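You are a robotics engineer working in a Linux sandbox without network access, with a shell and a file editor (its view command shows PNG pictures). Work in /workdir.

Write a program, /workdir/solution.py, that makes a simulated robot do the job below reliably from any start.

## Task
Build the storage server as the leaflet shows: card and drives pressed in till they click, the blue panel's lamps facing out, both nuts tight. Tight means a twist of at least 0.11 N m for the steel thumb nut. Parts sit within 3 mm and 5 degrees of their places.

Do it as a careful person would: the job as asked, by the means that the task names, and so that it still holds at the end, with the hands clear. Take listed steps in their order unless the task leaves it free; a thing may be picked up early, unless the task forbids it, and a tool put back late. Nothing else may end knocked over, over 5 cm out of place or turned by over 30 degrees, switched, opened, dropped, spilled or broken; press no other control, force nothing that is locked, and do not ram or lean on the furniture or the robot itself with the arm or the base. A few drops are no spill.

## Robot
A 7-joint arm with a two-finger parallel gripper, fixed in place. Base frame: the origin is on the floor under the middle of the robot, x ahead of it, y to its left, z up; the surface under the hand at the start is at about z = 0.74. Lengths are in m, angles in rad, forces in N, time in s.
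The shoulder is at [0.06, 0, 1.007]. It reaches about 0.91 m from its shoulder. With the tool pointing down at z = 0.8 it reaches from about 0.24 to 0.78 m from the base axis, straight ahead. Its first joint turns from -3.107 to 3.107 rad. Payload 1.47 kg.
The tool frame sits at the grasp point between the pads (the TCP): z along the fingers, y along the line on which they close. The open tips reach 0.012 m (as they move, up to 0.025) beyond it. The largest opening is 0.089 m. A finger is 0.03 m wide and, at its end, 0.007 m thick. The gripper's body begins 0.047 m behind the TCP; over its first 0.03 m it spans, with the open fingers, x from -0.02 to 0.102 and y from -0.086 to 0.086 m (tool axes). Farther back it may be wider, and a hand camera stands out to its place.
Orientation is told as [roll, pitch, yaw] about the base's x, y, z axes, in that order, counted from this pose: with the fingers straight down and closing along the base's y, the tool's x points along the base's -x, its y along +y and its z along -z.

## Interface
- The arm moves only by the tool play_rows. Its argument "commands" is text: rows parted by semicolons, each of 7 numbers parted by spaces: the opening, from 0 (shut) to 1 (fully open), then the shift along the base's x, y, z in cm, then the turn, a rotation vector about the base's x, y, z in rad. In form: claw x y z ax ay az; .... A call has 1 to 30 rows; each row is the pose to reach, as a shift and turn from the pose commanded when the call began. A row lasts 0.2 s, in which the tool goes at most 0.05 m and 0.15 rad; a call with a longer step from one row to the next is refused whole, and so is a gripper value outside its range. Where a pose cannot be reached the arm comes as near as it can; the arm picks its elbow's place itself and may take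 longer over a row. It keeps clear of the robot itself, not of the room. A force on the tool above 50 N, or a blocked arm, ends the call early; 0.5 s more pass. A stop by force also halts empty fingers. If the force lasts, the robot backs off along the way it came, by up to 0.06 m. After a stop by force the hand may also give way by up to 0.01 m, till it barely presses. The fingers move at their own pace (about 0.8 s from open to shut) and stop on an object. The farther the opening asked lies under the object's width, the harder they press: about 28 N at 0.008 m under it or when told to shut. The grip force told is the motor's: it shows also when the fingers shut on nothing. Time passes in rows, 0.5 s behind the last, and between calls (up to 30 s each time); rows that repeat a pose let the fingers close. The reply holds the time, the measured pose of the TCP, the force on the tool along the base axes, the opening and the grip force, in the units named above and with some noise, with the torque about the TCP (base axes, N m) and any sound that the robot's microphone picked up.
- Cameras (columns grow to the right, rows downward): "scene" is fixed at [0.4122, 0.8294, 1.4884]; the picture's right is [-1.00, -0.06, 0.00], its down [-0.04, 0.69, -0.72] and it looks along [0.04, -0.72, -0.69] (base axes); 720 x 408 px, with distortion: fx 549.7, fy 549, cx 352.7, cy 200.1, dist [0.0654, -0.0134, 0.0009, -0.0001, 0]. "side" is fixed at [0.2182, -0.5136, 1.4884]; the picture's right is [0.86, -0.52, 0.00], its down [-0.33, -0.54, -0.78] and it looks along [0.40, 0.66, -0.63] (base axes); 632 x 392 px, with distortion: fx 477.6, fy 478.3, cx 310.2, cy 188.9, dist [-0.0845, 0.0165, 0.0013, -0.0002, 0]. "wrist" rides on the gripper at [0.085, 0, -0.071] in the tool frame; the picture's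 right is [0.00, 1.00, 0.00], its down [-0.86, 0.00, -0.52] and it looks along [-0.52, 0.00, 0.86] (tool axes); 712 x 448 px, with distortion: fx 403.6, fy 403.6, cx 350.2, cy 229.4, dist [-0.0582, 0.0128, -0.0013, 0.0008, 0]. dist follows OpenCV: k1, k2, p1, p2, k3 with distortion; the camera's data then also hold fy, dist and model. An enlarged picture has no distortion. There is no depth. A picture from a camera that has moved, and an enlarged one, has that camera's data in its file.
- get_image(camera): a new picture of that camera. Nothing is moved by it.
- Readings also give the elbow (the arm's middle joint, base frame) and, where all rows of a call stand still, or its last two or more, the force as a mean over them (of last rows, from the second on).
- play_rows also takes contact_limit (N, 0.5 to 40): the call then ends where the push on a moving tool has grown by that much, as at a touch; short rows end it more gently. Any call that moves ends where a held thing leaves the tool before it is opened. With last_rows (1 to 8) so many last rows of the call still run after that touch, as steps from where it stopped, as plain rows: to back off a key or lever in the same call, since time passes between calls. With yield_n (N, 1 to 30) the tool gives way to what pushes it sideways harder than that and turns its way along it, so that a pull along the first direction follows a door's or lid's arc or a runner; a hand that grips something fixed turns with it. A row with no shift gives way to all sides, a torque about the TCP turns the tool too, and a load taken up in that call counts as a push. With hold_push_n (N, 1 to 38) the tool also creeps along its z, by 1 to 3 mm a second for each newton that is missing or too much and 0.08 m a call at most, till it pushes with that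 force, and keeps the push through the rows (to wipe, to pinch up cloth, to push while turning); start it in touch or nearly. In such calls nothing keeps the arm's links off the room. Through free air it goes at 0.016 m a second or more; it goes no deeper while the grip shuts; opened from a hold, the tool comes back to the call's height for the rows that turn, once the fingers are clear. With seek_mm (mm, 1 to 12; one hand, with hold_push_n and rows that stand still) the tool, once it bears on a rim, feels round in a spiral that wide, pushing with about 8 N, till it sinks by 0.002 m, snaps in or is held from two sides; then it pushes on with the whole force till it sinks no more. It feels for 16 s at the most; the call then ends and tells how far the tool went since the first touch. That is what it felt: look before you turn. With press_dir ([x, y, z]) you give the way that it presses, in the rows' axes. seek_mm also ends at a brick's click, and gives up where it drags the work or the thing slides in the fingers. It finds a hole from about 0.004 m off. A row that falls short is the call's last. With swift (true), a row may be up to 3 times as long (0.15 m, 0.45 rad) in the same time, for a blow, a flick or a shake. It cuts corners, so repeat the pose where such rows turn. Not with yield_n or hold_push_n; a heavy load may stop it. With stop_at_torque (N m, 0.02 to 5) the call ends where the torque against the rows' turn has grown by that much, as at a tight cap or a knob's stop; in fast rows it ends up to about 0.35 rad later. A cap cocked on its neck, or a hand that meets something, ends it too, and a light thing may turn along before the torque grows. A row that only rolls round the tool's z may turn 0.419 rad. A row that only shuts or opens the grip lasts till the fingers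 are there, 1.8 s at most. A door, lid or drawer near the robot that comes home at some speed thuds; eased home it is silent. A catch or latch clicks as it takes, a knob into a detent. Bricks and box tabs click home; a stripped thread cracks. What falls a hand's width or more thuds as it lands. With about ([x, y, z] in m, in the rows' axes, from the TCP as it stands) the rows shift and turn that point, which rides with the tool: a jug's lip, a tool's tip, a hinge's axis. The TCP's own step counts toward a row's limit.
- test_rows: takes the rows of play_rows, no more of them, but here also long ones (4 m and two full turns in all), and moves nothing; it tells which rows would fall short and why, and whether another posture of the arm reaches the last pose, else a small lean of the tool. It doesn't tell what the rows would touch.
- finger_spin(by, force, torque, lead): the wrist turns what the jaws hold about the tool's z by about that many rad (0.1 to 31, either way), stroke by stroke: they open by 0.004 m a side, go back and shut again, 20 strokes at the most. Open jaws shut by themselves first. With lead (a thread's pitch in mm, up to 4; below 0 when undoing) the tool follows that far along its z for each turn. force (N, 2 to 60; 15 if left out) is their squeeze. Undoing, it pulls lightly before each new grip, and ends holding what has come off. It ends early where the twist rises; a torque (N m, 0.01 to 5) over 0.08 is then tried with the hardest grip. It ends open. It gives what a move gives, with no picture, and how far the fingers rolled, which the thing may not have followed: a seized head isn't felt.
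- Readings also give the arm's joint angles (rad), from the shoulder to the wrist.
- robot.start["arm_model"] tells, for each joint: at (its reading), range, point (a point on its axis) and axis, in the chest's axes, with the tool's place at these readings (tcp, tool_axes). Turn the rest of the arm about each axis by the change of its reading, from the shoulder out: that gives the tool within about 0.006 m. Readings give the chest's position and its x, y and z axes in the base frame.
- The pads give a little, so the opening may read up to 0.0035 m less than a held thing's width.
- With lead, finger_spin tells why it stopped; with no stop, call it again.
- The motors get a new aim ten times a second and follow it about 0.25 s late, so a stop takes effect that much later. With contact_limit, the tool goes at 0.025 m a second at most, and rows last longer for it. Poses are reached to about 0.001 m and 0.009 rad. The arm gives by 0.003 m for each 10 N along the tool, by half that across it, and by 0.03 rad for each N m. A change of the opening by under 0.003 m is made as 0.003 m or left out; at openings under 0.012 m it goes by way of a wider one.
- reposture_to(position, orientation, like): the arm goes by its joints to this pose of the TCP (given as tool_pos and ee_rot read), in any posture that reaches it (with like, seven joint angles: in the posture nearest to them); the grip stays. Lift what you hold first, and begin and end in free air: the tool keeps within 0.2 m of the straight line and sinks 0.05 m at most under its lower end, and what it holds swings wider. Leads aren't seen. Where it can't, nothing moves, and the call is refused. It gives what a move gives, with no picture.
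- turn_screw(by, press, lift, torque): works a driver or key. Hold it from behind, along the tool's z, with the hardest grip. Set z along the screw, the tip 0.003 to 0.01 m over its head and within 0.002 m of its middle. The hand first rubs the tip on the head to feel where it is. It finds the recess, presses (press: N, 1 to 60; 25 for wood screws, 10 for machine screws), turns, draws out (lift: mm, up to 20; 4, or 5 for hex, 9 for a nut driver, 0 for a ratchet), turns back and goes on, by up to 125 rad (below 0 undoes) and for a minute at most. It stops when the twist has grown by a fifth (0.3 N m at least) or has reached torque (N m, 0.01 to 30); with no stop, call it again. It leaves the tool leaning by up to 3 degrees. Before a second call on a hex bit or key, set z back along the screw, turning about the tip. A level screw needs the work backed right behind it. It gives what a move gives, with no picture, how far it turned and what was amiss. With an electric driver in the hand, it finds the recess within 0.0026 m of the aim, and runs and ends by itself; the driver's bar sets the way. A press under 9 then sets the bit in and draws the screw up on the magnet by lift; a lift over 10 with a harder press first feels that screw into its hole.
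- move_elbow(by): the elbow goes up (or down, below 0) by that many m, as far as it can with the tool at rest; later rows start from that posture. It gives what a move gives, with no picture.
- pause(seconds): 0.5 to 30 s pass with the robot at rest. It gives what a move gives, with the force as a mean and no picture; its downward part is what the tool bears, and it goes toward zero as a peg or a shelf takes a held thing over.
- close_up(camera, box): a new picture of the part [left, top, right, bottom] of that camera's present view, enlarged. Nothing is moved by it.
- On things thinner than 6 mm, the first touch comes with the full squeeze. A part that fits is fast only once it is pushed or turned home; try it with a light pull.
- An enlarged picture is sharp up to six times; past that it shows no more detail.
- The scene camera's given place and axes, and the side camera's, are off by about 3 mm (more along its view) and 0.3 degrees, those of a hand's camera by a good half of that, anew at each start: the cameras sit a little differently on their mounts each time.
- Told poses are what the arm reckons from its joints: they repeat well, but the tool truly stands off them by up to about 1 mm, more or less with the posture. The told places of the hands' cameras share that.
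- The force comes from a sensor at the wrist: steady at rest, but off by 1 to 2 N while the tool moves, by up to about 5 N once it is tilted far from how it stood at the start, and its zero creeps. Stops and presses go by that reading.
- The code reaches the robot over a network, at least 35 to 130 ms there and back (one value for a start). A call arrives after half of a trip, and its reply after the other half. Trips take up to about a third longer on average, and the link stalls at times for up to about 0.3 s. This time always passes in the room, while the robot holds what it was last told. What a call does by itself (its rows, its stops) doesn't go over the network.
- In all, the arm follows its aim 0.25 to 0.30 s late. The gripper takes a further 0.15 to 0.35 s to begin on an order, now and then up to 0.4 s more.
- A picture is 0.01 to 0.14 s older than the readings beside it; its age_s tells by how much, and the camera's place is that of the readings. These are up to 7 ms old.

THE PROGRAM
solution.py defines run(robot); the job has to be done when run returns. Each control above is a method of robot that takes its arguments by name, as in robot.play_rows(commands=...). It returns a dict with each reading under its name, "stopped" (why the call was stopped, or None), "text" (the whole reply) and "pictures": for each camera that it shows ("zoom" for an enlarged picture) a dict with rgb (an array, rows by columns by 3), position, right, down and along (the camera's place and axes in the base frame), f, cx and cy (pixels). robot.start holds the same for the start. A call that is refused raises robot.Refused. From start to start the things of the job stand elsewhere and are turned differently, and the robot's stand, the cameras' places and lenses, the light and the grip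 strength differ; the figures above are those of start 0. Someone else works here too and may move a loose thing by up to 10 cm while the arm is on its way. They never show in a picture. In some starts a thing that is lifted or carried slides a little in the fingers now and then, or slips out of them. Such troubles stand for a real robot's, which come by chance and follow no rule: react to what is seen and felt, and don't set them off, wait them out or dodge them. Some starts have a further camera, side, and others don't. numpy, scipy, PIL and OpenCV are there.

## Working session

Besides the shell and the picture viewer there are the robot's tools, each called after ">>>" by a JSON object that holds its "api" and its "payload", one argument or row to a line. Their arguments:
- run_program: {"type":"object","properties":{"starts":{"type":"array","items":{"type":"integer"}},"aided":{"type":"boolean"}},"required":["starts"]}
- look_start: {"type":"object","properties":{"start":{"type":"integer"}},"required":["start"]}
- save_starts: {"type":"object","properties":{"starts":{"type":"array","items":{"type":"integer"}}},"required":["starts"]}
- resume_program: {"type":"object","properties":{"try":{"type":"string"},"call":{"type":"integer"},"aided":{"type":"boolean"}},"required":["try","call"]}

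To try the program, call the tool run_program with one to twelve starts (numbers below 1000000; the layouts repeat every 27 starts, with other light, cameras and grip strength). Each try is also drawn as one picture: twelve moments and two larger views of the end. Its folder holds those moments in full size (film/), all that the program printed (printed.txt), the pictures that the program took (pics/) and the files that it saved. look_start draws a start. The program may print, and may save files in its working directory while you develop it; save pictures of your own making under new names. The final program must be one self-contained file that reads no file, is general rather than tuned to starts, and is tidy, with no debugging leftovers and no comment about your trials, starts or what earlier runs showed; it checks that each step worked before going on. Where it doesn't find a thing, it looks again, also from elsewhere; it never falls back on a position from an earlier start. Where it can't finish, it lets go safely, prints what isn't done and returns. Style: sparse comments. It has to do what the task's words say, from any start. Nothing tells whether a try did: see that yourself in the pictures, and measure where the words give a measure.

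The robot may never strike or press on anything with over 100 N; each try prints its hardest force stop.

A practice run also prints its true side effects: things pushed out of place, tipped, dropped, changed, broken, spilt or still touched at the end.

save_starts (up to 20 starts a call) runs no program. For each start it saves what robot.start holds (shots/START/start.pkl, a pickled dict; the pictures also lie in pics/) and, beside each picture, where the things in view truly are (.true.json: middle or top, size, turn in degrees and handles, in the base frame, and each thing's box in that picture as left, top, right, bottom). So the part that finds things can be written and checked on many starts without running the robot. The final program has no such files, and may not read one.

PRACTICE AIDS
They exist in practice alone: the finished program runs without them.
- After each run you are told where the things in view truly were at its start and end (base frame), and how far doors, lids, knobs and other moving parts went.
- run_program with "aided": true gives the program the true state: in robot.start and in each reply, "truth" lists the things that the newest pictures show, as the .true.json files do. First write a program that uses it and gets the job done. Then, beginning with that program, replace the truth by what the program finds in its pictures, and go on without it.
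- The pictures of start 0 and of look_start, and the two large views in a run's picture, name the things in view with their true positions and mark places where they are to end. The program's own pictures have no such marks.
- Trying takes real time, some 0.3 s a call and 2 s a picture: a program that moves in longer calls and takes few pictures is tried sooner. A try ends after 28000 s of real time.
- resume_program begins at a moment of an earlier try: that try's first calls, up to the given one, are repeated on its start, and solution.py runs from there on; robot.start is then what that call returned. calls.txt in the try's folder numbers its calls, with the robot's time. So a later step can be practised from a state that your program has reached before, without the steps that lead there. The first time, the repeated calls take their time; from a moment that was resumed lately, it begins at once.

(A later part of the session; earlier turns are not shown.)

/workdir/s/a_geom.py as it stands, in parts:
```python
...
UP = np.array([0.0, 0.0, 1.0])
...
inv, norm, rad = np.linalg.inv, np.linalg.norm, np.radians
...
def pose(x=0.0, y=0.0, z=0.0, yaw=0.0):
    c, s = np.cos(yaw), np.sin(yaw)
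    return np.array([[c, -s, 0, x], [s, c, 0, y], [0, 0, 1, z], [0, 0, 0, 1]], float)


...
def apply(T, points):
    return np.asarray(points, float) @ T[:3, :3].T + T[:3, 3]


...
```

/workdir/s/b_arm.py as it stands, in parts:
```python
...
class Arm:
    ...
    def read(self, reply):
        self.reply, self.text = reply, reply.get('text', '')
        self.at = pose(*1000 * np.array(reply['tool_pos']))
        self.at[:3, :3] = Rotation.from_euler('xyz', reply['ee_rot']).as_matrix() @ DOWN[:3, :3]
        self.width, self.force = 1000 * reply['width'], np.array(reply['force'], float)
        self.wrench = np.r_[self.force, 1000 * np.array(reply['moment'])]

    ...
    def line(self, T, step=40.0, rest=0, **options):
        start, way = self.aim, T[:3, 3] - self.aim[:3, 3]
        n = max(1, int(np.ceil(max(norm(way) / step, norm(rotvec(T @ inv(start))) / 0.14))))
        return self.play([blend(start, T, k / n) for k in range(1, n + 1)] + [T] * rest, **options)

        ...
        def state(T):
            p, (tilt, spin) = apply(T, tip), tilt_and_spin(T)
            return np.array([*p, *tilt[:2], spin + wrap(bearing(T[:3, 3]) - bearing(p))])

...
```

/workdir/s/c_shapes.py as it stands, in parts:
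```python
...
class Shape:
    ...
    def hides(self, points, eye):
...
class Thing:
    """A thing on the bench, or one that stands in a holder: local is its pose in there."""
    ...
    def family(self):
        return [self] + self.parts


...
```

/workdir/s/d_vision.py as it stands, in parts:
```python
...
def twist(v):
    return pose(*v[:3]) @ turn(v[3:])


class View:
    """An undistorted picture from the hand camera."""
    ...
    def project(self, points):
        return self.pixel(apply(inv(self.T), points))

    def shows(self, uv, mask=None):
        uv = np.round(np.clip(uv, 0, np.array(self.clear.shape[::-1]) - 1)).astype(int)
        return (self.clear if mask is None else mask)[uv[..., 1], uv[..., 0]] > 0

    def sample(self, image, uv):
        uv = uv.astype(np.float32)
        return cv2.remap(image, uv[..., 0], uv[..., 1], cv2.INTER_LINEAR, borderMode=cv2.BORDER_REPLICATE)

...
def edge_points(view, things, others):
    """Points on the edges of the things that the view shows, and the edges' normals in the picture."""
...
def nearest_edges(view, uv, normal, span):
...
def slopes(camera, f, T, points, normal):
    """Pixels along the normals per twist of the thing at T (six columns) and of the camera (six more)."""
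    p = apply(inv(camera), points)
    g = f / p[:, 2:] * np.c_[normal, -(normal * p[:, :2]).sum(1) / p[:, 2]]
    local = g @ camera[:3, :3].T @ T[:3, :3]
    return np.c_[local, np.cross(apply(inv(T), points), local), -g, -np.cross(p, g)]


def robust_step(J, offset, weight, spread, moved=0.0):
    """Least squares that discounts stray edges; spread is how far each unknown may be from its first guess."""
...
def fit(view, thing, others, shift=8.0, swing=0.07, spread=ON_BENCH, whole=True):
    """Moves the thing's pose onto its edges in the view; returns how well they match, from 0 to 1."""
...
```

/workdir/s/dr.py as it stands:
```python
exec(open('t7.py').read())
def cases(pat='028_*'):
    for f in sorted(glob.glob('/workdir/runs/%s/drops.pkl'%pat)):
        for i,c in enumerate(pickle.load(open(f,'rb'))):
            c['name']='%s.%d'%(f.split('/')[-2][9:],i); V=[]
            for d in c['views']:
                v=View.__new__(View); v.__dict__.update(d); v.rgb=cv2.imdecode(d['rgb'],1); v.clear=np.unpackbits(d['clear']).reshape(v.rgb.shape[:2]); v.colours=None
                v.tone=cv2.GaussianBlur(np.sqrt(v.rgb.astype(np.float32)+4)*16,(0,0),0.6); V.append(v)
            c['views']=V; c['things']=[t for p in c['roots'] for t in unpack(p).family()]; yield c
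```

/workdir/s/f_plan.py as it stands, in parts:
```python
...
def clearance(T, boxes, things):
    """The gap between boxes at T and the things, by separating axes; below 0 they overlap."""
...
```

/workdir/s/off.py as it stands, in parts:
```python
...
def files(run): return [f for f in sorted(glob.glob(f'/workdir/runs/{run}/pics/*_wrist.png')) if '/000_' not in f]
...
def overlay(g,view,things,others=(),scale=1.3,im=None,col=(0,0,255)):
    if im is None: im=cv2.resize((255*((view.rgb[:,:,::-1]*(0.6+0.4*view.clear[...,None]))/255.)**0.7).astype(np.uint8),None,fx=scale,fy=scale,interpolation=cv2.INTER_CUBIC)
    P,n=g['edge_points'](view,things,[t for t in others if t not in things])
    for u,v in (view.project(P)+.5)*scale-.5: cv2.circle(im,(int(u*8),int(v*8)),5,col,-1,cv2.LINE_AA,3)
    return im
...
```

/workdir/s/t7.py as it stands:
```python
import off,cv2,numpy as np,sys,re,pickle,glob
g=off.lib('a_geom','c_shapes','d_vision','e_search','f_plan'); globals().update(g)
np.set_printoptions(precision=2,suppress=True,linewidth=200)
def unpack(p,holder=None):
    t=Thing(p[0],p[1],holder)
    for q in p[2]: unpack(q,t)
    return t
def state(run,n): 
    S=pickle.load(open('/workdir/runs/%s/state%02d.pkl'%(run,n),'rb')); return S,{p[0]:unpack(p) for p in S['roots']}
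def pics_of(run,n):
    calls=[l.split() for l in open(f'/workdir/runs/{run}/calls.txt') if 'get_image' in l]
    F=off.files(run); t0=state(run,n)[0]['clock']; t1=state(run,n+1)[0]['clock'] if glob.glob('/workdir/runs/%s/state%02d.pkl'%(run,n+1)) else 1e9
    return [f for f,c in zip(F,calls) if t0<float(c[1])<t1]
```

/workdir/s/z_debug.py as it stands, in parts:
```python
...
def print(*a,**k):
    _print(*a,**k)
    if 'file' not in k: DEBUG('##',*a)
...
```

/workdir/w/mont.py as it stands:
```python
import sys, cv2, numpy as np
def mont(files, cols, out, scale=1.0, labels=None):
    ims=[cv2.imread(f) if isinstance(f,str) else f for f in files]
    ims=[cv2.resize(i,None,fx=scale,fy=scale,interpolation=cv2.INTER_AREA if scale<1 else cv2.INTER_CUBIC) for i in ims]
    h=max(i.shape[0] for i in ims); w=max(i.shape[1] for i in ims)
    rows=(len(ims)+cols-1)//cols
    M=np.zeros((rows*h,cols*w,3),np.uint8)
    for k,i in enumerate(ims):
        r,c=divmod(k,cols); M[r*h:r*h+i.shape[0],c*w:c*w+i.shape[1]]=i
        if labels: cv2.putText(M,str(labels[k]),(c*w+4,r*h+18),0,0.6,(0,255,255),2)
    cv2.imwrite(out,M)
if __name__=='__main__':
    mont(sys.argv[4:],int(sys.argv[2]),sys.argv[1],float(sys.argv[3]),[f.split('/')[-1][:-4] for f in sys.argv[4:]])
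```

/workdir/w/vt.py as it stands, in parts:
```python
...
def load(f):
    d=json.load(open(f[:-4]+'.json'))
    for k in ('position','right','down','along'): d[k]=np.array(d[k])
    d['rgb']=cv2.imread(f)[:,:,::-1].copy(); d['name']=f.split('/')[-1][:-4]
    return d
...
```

View /workdir/w/m.png

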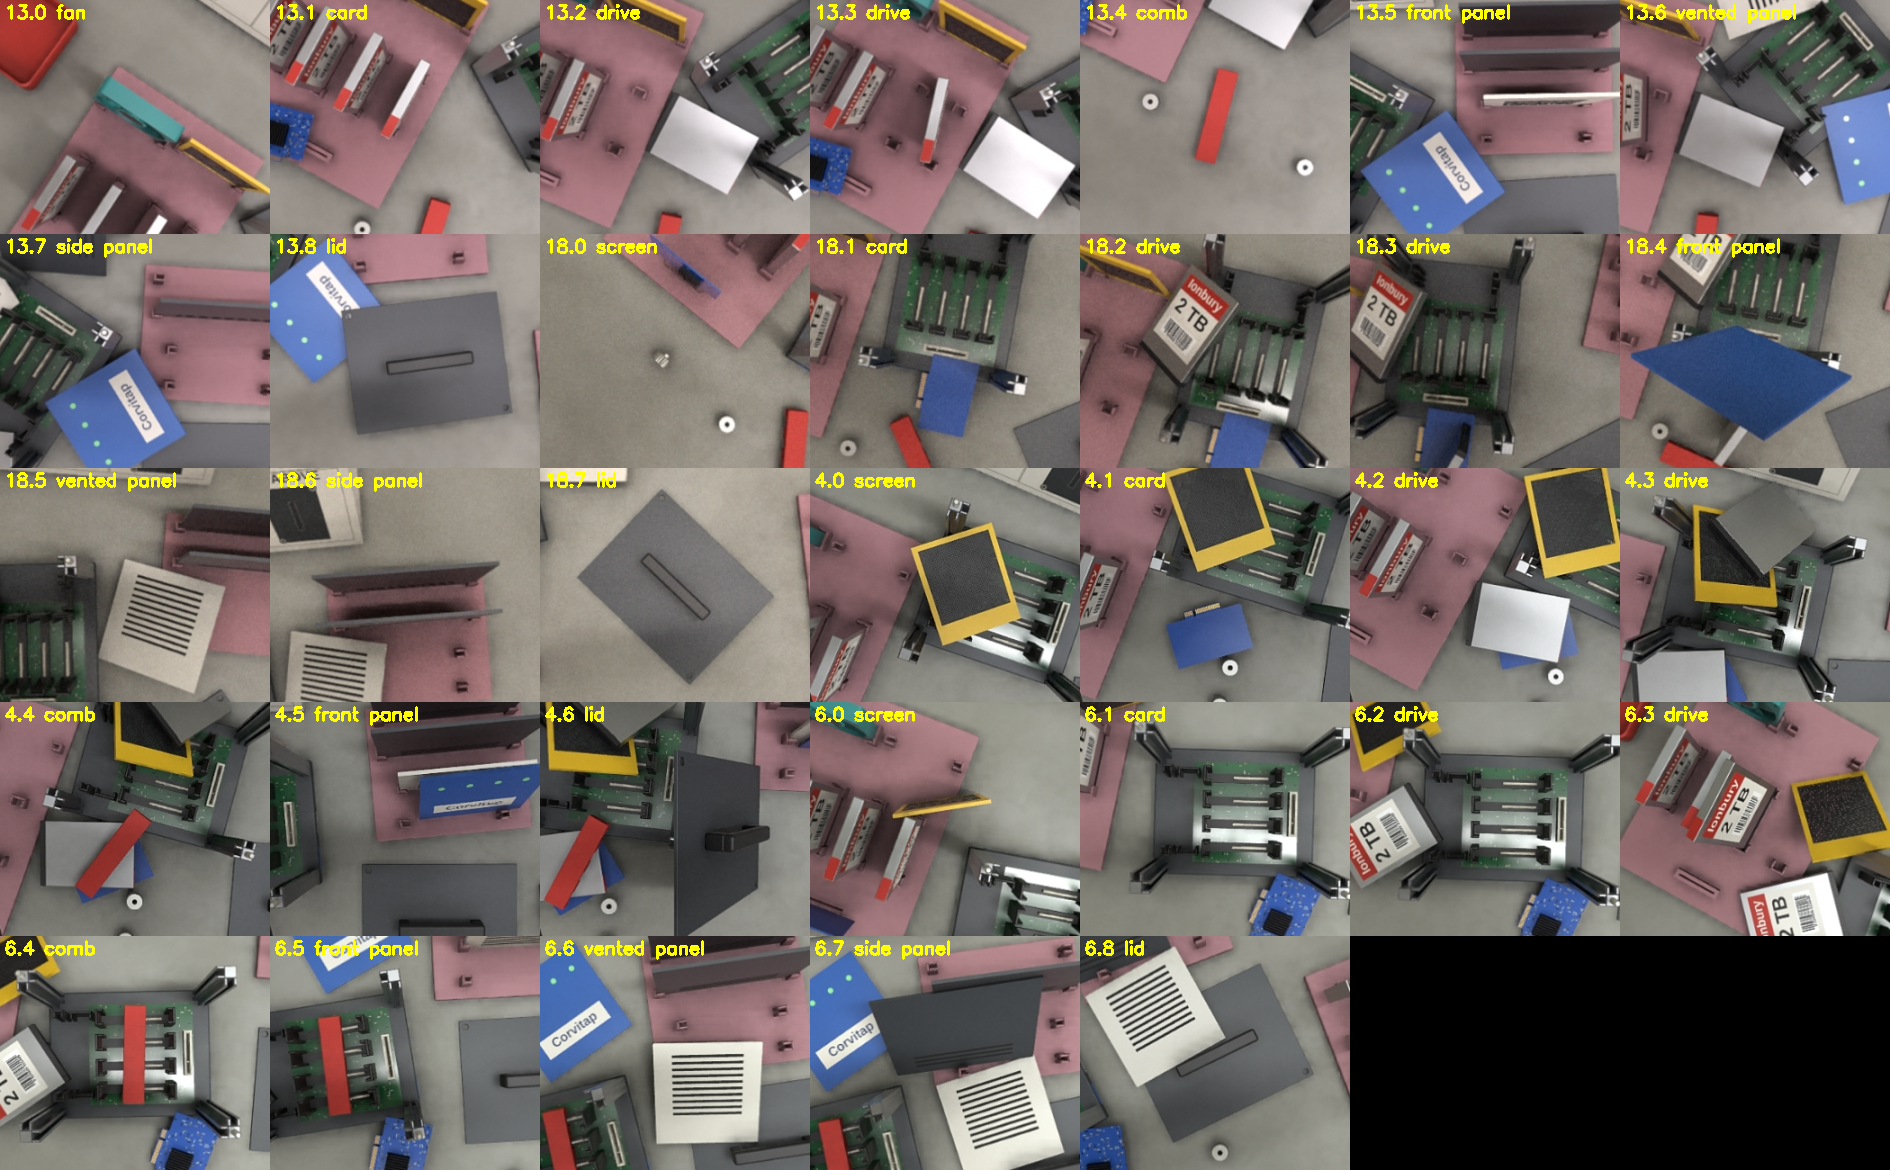

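```bash
cd /workdir/s; cat > e2_fallen.py <<'E'

# ---------------------------------------------------------------- finding a part that has fallen

def unit(v):
    return v / np.maximum(norm(v, axis=-1, keepdims=True), 1e-9)


def straight_edges(view):
    """The picture's straight edges as pairs of rays, and a map of how strong and how directed its edges are."""
    r, g, b = view.tone.transpose(2, 0, 1)
    found = [cv2.createLineSegmentDetector(scale=1).detect(np.clip(c, 0, 255).astype(np.uint8))[0] for c in (1.4 * g - 50, r - b + 128)]
    ends = np.concatenate([f for f in found if f is not None]).reshape(-1, 2, 2)
    ends = ends[(norm(ends[:, 0] - ends[:, 1], axis=1) > 14) & view.shows(ends).all(1)]
    gx, gy = (cv2.Sobel(view.tone, -1, *d) / 8 for d in ((1, 0), (0, 1)))
    tensor = np.dstack([(gx * gx - gy * gy).mean(2), (2 * gx * gy).mean(2)])
    tensor /= norm(tensor, axis=2, keepdims=True) + 5
    return np.dstack([(ends - view.centre) / view.f, np.ones((len(ends), 2))]) @ view.T[:3, :3].T, tensor


def depth_in(points, things):
    """How near the points are to the things; below 0 inside them."""
    gap = np.full(len(points), 99.0)
    for t in things:
        local = apply(inv(t.T), points)
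        near = (np.abs(local) < t.shape.size + 5).all(1)
        d = np.maximum(t.shape.boxes[:, None, 0] - local[near], local[near] - t.shape.boxes[:, None, 1])
        gap[near] = np.minimum(gap[near], d.max(2).min(0))
    return gap


def stray_lines(views, things, centre, half, bench):
    """Straight edges in space that several views agree on and that no known thing accounts for."""
    edges, share, lines = [straight_edges(view) for view in views], np.linspace(0.08, 0.92, 7)[:, None], []
    for a, b in itertools.permutations(range(len(views)), 2):
        rays, other, base = edges[a][0], edges[b][0], views[b].T[:3, 3] - views[a].T[:3, 3]
        planes = unit(np.cross(other[:, 0], other[:, 1]))
        ends = views[a].T[:3, 3] + rays[:, None] * ((planes @ base)[:, None] / np.einsum('iek,jk->ije', rays, planes + 1e-9))[..., None]
        good = ((np.abs(ends[..., 2] - bench - 88) < 91) & (norm(ends[..., :2] - centre[:2], axis=3) < half)).all(2)
        i, j = np.nonzero(good & (np.abs(unit(np.cross(rays[:, 0], rays[:, 1])) @ planes.T) < 0.99))
        points = ends[i, j, None, 0] * (1 - share) + ends[i, j, None, 1] * share
        if not len(points):
            continue
        support = []
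        for view, (_, tensor) in zip(views, edges):
            uv = view.project(points)
            x, y = unit(uv[:, -1] - uv[:, 0]).T
            agree = (view.sample(tensor, uv) * np.c_[y * y - x * x, -2 * x * y][:, None]).sum(2)
            support.append(np.where(view.shows(uv), agree, 0.2).mean(1))
        support = np.array(support)
        merit = np.sort(np.delete(support, [a, b], 0), 0)[-2:].mean(0) * 0.7 + support.mean(0) * 0.3
        good = (support[b] > 0.45) & (merit > 0.55)
        lines += [(m, (a, k), e) for m, k, e in zip(merit[good], i[good], ends[i, j][good])]
    best = {source: (merit, ends) for merit, source, ends in sorted(lines, key=lambda line: line[0])}
    kept, taken = [], np.full((1, 3), 1e6)
    for merit, (p, q) in sorted(best.values(), key=lambda line: -line[0] ** 3 * norm(line[1][0] - line[1][1])):
        points = np.linspace(p, q, int(norm(p - q) / 3) + 2)
        fresh = norm(points[:, None] - taken, axis=2).min(1) > 2.5
        if norm(p - q) < 180 and fresh.mean() > 0.4 and (depth_in(points, things) > 2).mean() > 0.5:
            kept.append((p, q))
            taken = np.r_[taken, points[fresh]]
    return np.reshape(kept[:90], (-1, 2, 3))


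def box_guesses(lines, size, count):
    """Poses for the middle of a box of that size which lay its edges along the lines, the likeliest first."""
    long, middle, thin = np.argsort(-size)
    points = np.concatenate([np.linspace(p, q, int(norm(p - q) / 6) + 2) for p, q in lines])
    along = np.concatenate([[unit(p - q)] * (int(norm(p - q) / 6) + 2) for p, q in lines])
    guesses = []
    for p, q in lines[:40]:
        u, towards = unit(q - p), lines.mean(1) - p
        across = towards - np.outer(towards @ u, u)
        level = unit(np.cross(u, UP))
        flat = np.abs((unit(lines[:, 1] - lines[:, 0]) * unit(np.cross(u, across))).sum(1)) < 0.12
        ways = np.r_[unit(across[flat & (np.abs(norm(across, axis=1) - 12 - size[long] / 2) < size[long] / 2)]), [level, -level, np.cross(u, level)]]
        for w, (a, b) in itertools.product(ways, ((long, middle), (middle, long)) if size[middle] > 30 else ((long, middle), (long, thin))):
            if norm(q - p) < size[a] + 8 and norm(w) > 0.5:
                axes = np.zeros((3, 3))
                axes[:, a], axes[:, b] = u, w
                axes[:, 3 - a - b] = np.cross(axes[:, (4 - a - b) % 3], axes[:, (5 - a - b) % 3])
                for start, side in itertools.product((p + u * (size[a] / 2 - 1), q - u * (size[a] / 2 - 1)), (-1, 1)):
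                    guesses.append(np.c_[axes, start + w * size[b] / 2 + side * axes[:, 3 - a - b] * size[3 - a - b] / 2])
    guesses, merits = np.array(guesses, np.float32), []
    for some in np.array_split(guesses, 1 + len(guesses) // 500):
        out = np.abs((points - some[:, None, :, 3]) @ some[:, :, :3]) - size / 2
        parallel = np.abs(along @ some[:, :, :3]) > 0.97
        off = np.where(parallel, np.maximum(out, 0), out)
        merits += list(((np.exp(-(off ** 2).sum(2) / 20) + 0.15 * (np.abs(out.max(2)) < 2.5)) * parallel.any(2)).sum(1))
    chosen = []
    for k in np.argsort(merits)[::-1][:600]:
        T = np.r_[guesses[k], [[0, 0, 0, 1]]].astype(float)
        if len(chosen) < count and all(norm((T - Q)[:3, 3]) > 4 or np.abs(np.diag(T.T @ Q)[:3]).min() < 0.997 for Q in chosen):
            chosen.append(T)
    return chosen


def fit_freely(views, thing, others, spans=(6, 4, 3, 2)):
    """Moves the thing any way onto its edges in all the views; returns how well they match."""
    for span in spans:
        rows = [np.zeros((0, 8))]
        for view in views:
            points, normal = edge_points(view, [thing], others)
            if len(points):
                offset, weight = nearest_edges(view, view.project(points), normal, span)
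                rows.append(np.c_[slopes(view.T, view.f, thing.T, points, normal)[:, :6], offset, weight])
        rows = np.concatenate(rows)
        if np.count_nonzero(rows[:, 7]) < 25 * len(views):
            return 0.0
        step = robust_step(rows[:, :6], rows[:, 6], rows[:, 7], (3, 3, 3, 0.05, 0.05, 0.05))
        thing.T = thing.T @ twist(step)
    return float(np.mean(rows[:, 7] * np.exp(-0.5 * ((rows[:, 6] - rows[:, :6] @ step) / 0.7) ** 2)))
E
sed -i "s/'e_search','f_plan')/'e_search','e2_fallen','f_plan')/" t7.py
cat > t10.py <<'E'
exec(open('dr.py').read())
import time
ims=[];L=[]; res={}
part=int(sys.argv[1])
for n,c in enumerate(cases()):
    if n%2!=part: continue
    t0=time.time(); V=c['views']; lines=stray_lines(V,c['things'],c['T'][:3,3],240,c['bench']); t1=time.time()
    t=Thing(c['kind'],c['T']); box=t.shape.boxes[0] if c['kind']!='comb' else np.array([(-50,-11,0),(50,11,15.)])
    near=[o for o in c['things'] if norm(o.T[:2,3]-c['T'][:2,3])<350]
    G=box_guesses(lines,box[1]-box[0],16) if len(lines) else []; t2=time.time(); out=[]
    for T in G:
        t.T=T@pose(*-box.mean(0))
        if clearance(t.T,box[None],near)<-6: continue
        out.append((fit_freely(V,t,near),t.T))
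    out.sort(key=lambda e:-e[0]); v=V[0]
    im=cv2.resize(v.rgb[:,:,::-1],None,fx=1.3,fy=1.3)
    for l in lines: cv2.line(im,*[tuple(((v.project(p)+.5)*1.3-.5).astype(int)) for p in l],(0,255,255),1)
    e=None
    if out:
        t.T=out[0][1]; off.overlay(g,v,[t],near,1.3,im); res[c['name']]=t.T
        tr=[x for x in c['truth'] if c['kind'] in x['name'] and 'comb' not in x['name'].replace(c['kind'],'')]
        e=min([norm(apply(t.T,(0,0,t.shape.size[2]/2))-1000*np.array(x['centre'])) for x in tr]+[999])
    print(c['name'],c['kind'],len(lines),[round(o[0],2) for o in out[:4]],'err',e and round(e,1),'t %.1f %.1f %.1f'%(t1-t0,t2-t1,time.time()-t2),flush=True)
    cv2.putText(im,c['name']+' '+c['kind'],(200,20),0,.7,(0,0,255),2); cv2.imwrite('/workdir/w/f_%02d.png'%n,im[:,180:760])
pickle.dump(res,open('res%d.pkl'%part,'wb'))
E
export OMP_NUM_THREADS=1 OPENBLAS_NUM_THREADS=1; python3 t10.py 0 > o1.txt 2>&1 & python3 t10.py 1 > o2.txt 2>&1; wait; sort -V o1.txt o2.txt
```

```text
4.0 screen 90 [0.77, 0.77, 0.77, 0.77] err 0.5 t 4.2 1.1 3.2
4.1 card 90 [0.61, 0.61, 0.61, 0.61] err 8.2 t 2.5 0.6 2.6
4.2 drive 90 [0.67, 0.66, 0.66, 0.66] err 1.7 t 3.5 1.2 3.4
4.3 drive 90 [0.66, 0.5, 0.46, 0.44] err 1.4 t 2.8 1.0 5.4
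4.4 comb 90 [0.63, 0.6, 0.6, 0.56] err 1.7 t 2.2 1.5 3.5
4.5 front panel 90 [0.58, 0.58, 0.56, 0.56] err 1.0 t 3.0 2.3 2.5
4.6 lid 90 [0.65, 0.65, 0.31, 0.31] err 26.0 t 3.0 2.1 3.5
6.0 screen 90 [0.53, 0.51, 0.51, 0.48] err 11.7 t 3.4 1.2 3.1
6.1 card 90 [0.57, 0.57, 0.55, 0.4] err 8.3 t 3.0 1.1 3.8
6.2 drive 90 [0.62, 0.61, 0.61, 0.61] err 2.3 t 3.1 0.8 2.1
6.3 drive 90 [0.62, 0.6, 0.53, 0.44] err 2.0 t 2.8 1.1 2.1
6.4 comb 90 [0.51, 0.51, 0.51, 0.51] err 1.4 t 2.1 0.9 1.9
6.5 front panel 90 [0.65, 0.65, 0.65, 0.65] err 1.6 t 2.1 1.6 3.3
6.6 vented panel 90 [0.79, 0.67, 0.67, 0.5] err 1.5 t 1.9 3.1 0.8
6.7 side panel 90 [0.56, 0.55, 0.51, 0.37] err 109.1 t 2.0 4.7 0.8
6.8 lid 90 [0.56, 0.56, 0.53, 0.25] err 25.8 t 2.1 4.4 1.3
13.0 fan 90 [0.52, 0.52, 0.52, 0.52] err 1.4 t 3.0 1.5 3.5
13.1 card 90 [0.56, 0.56, 0.56, 0.56] err 9.5 t 2.9 1.7 3.2
13.2 drive 90 [0.6, 0.6, 0.6, 0.6] err 1.8 t 3.6 1.4 4.4
13.3 drive 90 [0.66, 0.66, 0.66, 0.62] err 2.1 t 4.2 1.8 3.6
13.4 comb 90 [0.52, 0.51, 0.51, 0.5] err 1.4 t 1.9 1.9 4.9
13.5 front panel 90 [0.64, 0.45] err 0.8 t 3.9 2.8 0.4
13.6 vented panel 90 [0.62, 0.62, 0.62, 0.62] err 221.6 t 3.8 2.7 3.6
13.7 side panel 90 [0.58, 0.58, 0.58, 0.58] err 169.4 t 2.7 4.3 1.4
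13.8 lid 90 [0.56, 0.56, 0.56, 0.56] err 26.0 t 2.8 2.6 4.1
18.0 screen 67 [0.29, 0.28, 0.25, 0.23] err 315.6 t 1.5 0.7 0.9
18.1 card 90 [0.54, 0.54, 0.54, 0.54] err 2.8 t 3.0 0.9 1.6
18.2 drive 90 [0.58, 0.58, 0.56, 0.54] err 1.8 t 2.7 0.8 1.7
18.3 drive 90 [0.51, 0.47, 0.46, 0.44] err 1.1 t 3.2 1.0 2.9
18.4 front panel 90 [0.49, 0.44, 0.33, 0.25] err 0.5 t 2.7 1.1 1.5
18.5 vented panel 90 [0.73, 0.73, 0.73, 0.5] err 0.4 t 2.7 4.5 1.4
18.6 side panel 90 [0.63, 0.53, 0.42, 0.42] err 0.9 t 2.2 3.1 0.6
18.7 lid 90 [0.56, 0.56] err 1.1 t 2.7 1.7 0.5
```

```bash
cd /workdir; python3 w/mont.py w/m.png 4 0.8 w/f_06.png w/f_07.png w/f_24.png w/f_31.png w/f_00.png w/f_10.png w/f_15.png w/f_12.png
```

```text
(no output)
```

View /workdir/w/m.png

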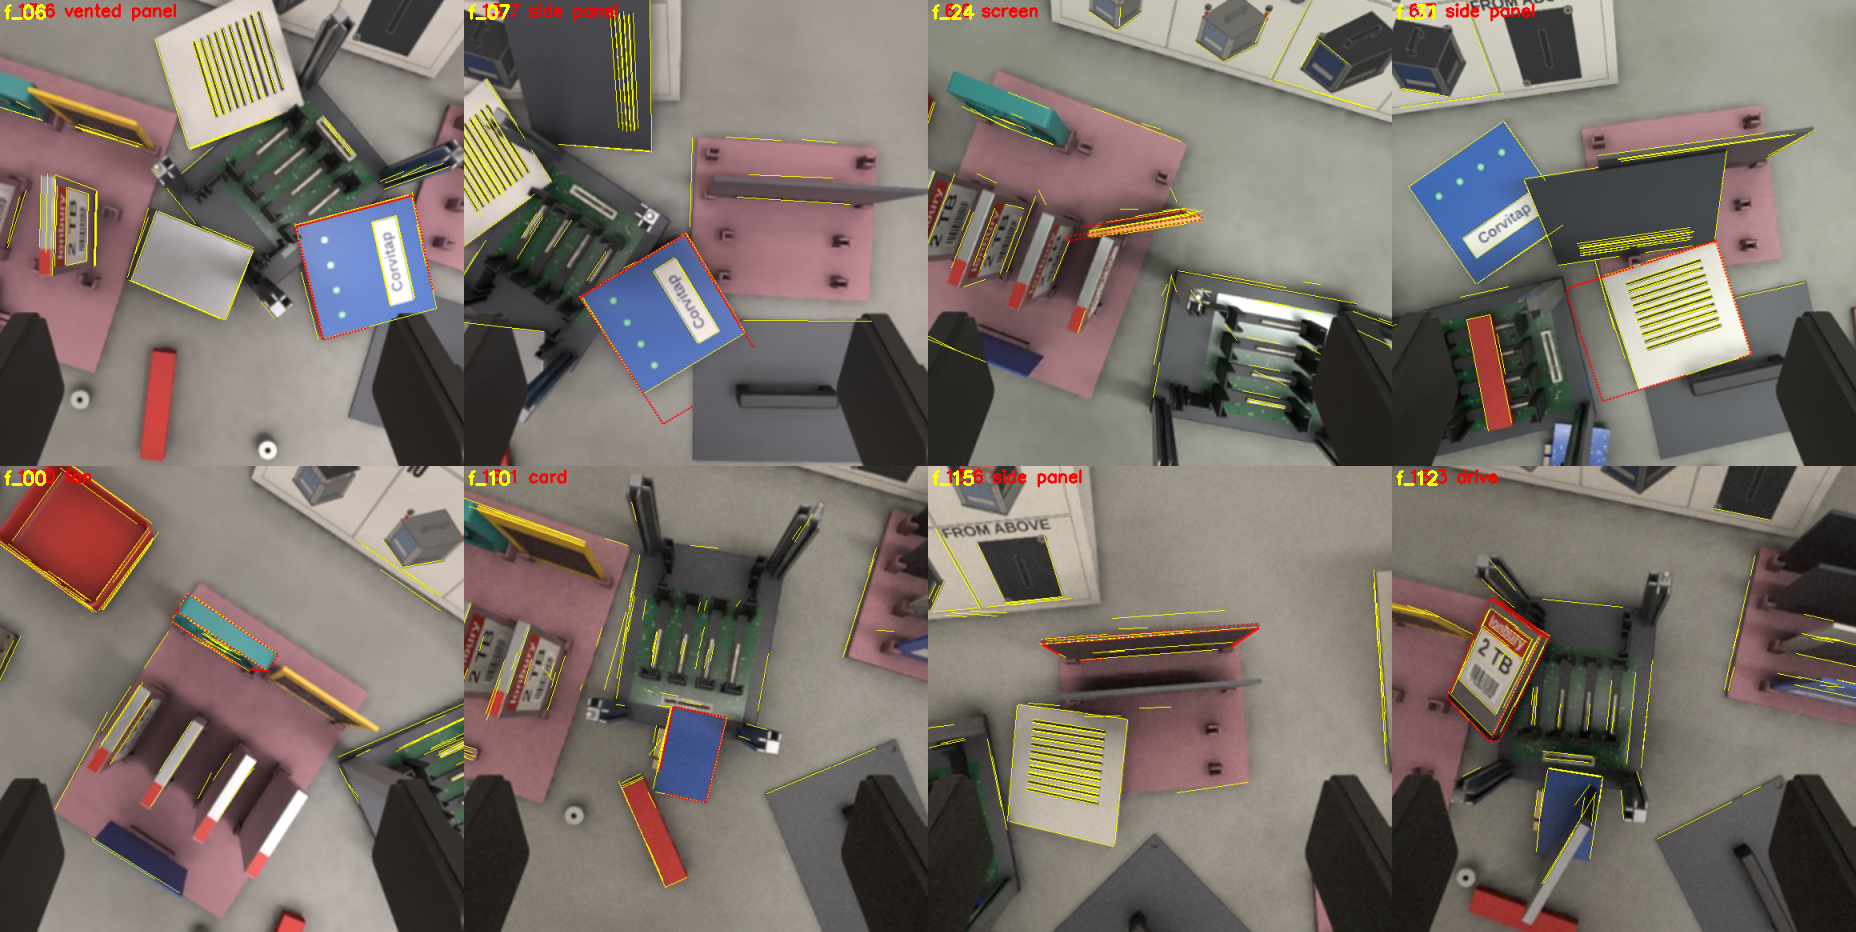

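```bash
cd /workdir/s; cat > t8.py <<'E'
exec(open('dr.py').read())
res={**pickle.load(open('res0.pkl','rb')),**pickle.load(open('res1.pkl','rb'))}
best={}
def face(v,t,s,others):
    h=t.shape.size; X,Z=np.meshgrid(np.arange(-h[0]-6,h[0]+6,.45),np.arange(h[2]+6,-6,-.45)); P=apply(t.T,np.dstack([X,np.full(X.shape,s*h[1]),Z]))
    c=P[::12,::12].reshape(-1,3); ok=v.shows(v.project(c))
    for o in others: ok&=~o.shape.hides(apply(inv(o.T),c),apply(inv(o.T),v.T[:3,3]))
    d=v.T[:3,3]-c.mean(0); return ok.mean()**3*(s*t.T[:3,1]@d)/norm(d)**2*300, lambda:v.sample(v.rgb,v.project(P))[:,:,::-1].copy()
ims=[];L=[]
for c in cases():
    if c['name'] in ('4.0','4.1','6.1','6.2','13.2','6.5','18.4','18.5','6.6','18.2'):
        t=Thing(c['kind'],res[c['name']]); q,f,s=max(((*face(v,t,s,[]),s) for v in c['views'] for s in(-1,1)),key=lambda e:e[0]); ims.append(f()); L.append(c['name'])
for run in ('027_start137','027_start150','027_start145','027_start156','027_start142','027_start161'):
    S,R=state(run,0); th=[t for r in R.values() for t in r.family()]
    for f in off.files(run)[:9]:
        v=View(off.raw(f),89); v.T=v.told@twist(S['mount'])
        for k in ('drive rack','panel rack'):
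            r=R[k]; T=r.T
            if fit(v,r,th,5,.03)>.35:
                for t in r.parts:
                    for s in (-1,1):
                        q,fn=face(v,t,s,[o for o in th if o is not t])
                        if q>best.get((t.kind,s),(0,))[0]: best[t.kind,s]=(q,fn())
            r.T=T
for k in sorted(best): ims.append(best[k][1]); L.append('%s %d'%k)
ims=[cv2.copyMakeBorder((255*(i/255.)**.75).astype(np.uint8),0,290-i.shape[0],0,350-i.shape[1],0) for i in ims]
off.mont(ims,6,'/workdir/w/m.png',0.9,L)
E
python3 t8.py
```

```text
(no output)
```

View /workdir/w/m.png

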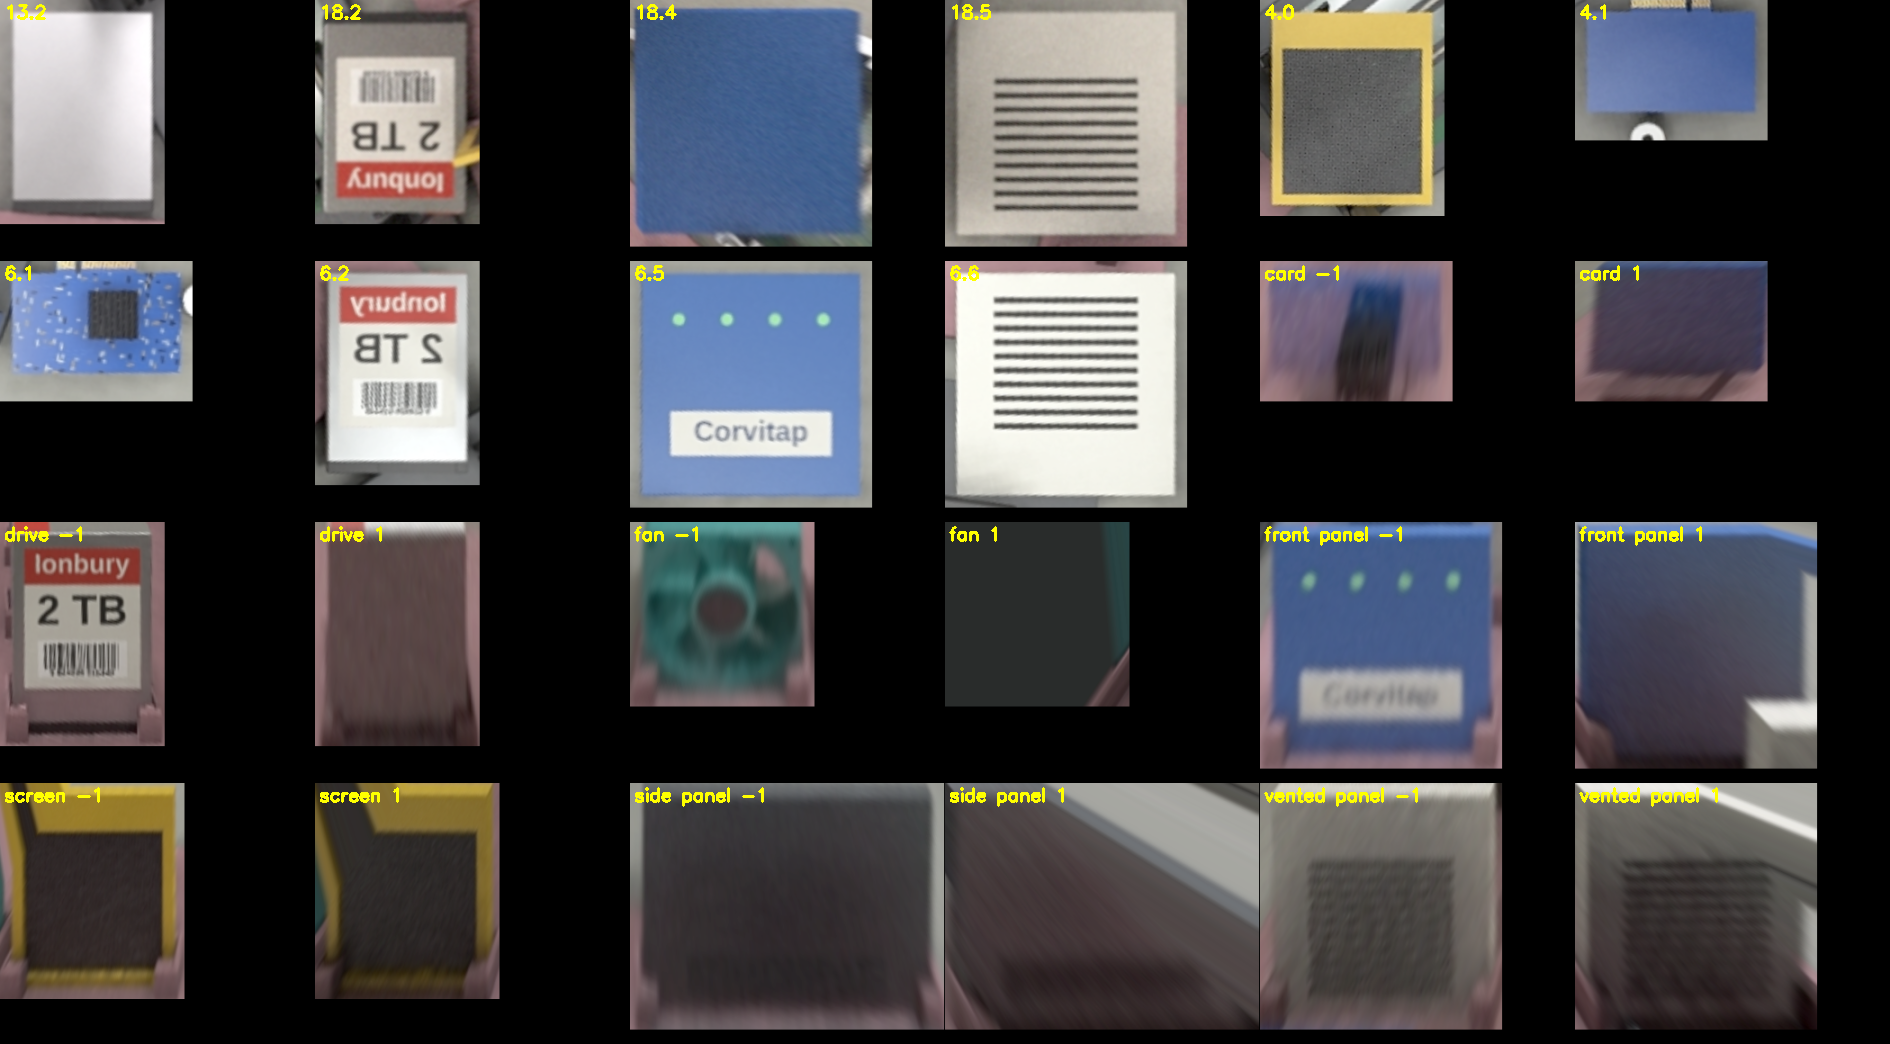

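```bash
cd /workdir/s; cat > t8.py <<'E'
exec(open('dr.py').read())
best=[]
def face(v,t,s,others,y=None):
    h=t.shape.size; X,Z=np.meshgrid(np.arange(-h[0]-6,h[0]+6,.3),np.arange(h[2]+6,-6,-.3)); P=apply(t.T,np.dstack([X,np.full(X.shape,s*(y or h[1])),Z]))
    c=P[::12,::12].reshape(-1,3); ok=v.shows(v.project(c))
    for o in others: ok&=~o.shape.hides(apply(inv(o.T),c),apply(inv(o.T),v.T[:3,3]))
    d=v.T[:3,3]-c.mean(0); return ok.mean()**3*(s*t.T[:3,1]@d)/norm(d)**2*300, v.sample(v.rgb,v.project(P))[:,:,::-1].copy()
res={**pickle.load(open('res0.pkl','rb')),**pickle.load(open('res1.pkl','rb'))}
ims=[];L=[]
for c in cases():
    if c['name']=='13.0':
        t=Thing('fan',res['13.0'])
        for s in(-1,1): ims.append(max((face(v,t,s,[]) for v in c['views']),key=lambda e:e[0])[1]); L.append('fan')
    if c['name']=='6.1':
        t=Thing('card',res['6.1']); s=np.sign(t.T[2,1])
        for v in c['views'][1:4]: ims.append(face(v,t,s,[])[1]); L.append(str(apply(inv(t.T),v.T[:3,3]).round()))
run='027_start137'; S,R=state(run,2); v=View(off.raw(pics_of(run,2)[0]),16); ims.append(v.rgb[100:400,230:480,::-1]); L.append('card')
S,R=state(run,1); v=View(off.raw(pics_of(run,1)[-1]),16); ims.append(v.rgb[100:400,200:500,::-1]); L.append('fan')
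ims=[cv2.copyMakeBorder((255*(i/255.)**.75).astype(np.uint8),0,310-i.shape[0],0,325-i.shape[1],0) for i in ims]
off.mont(ims,4,'/workdir/w/m.png',1,L)
E
python3 t8.py
```

```text
(no output)
```

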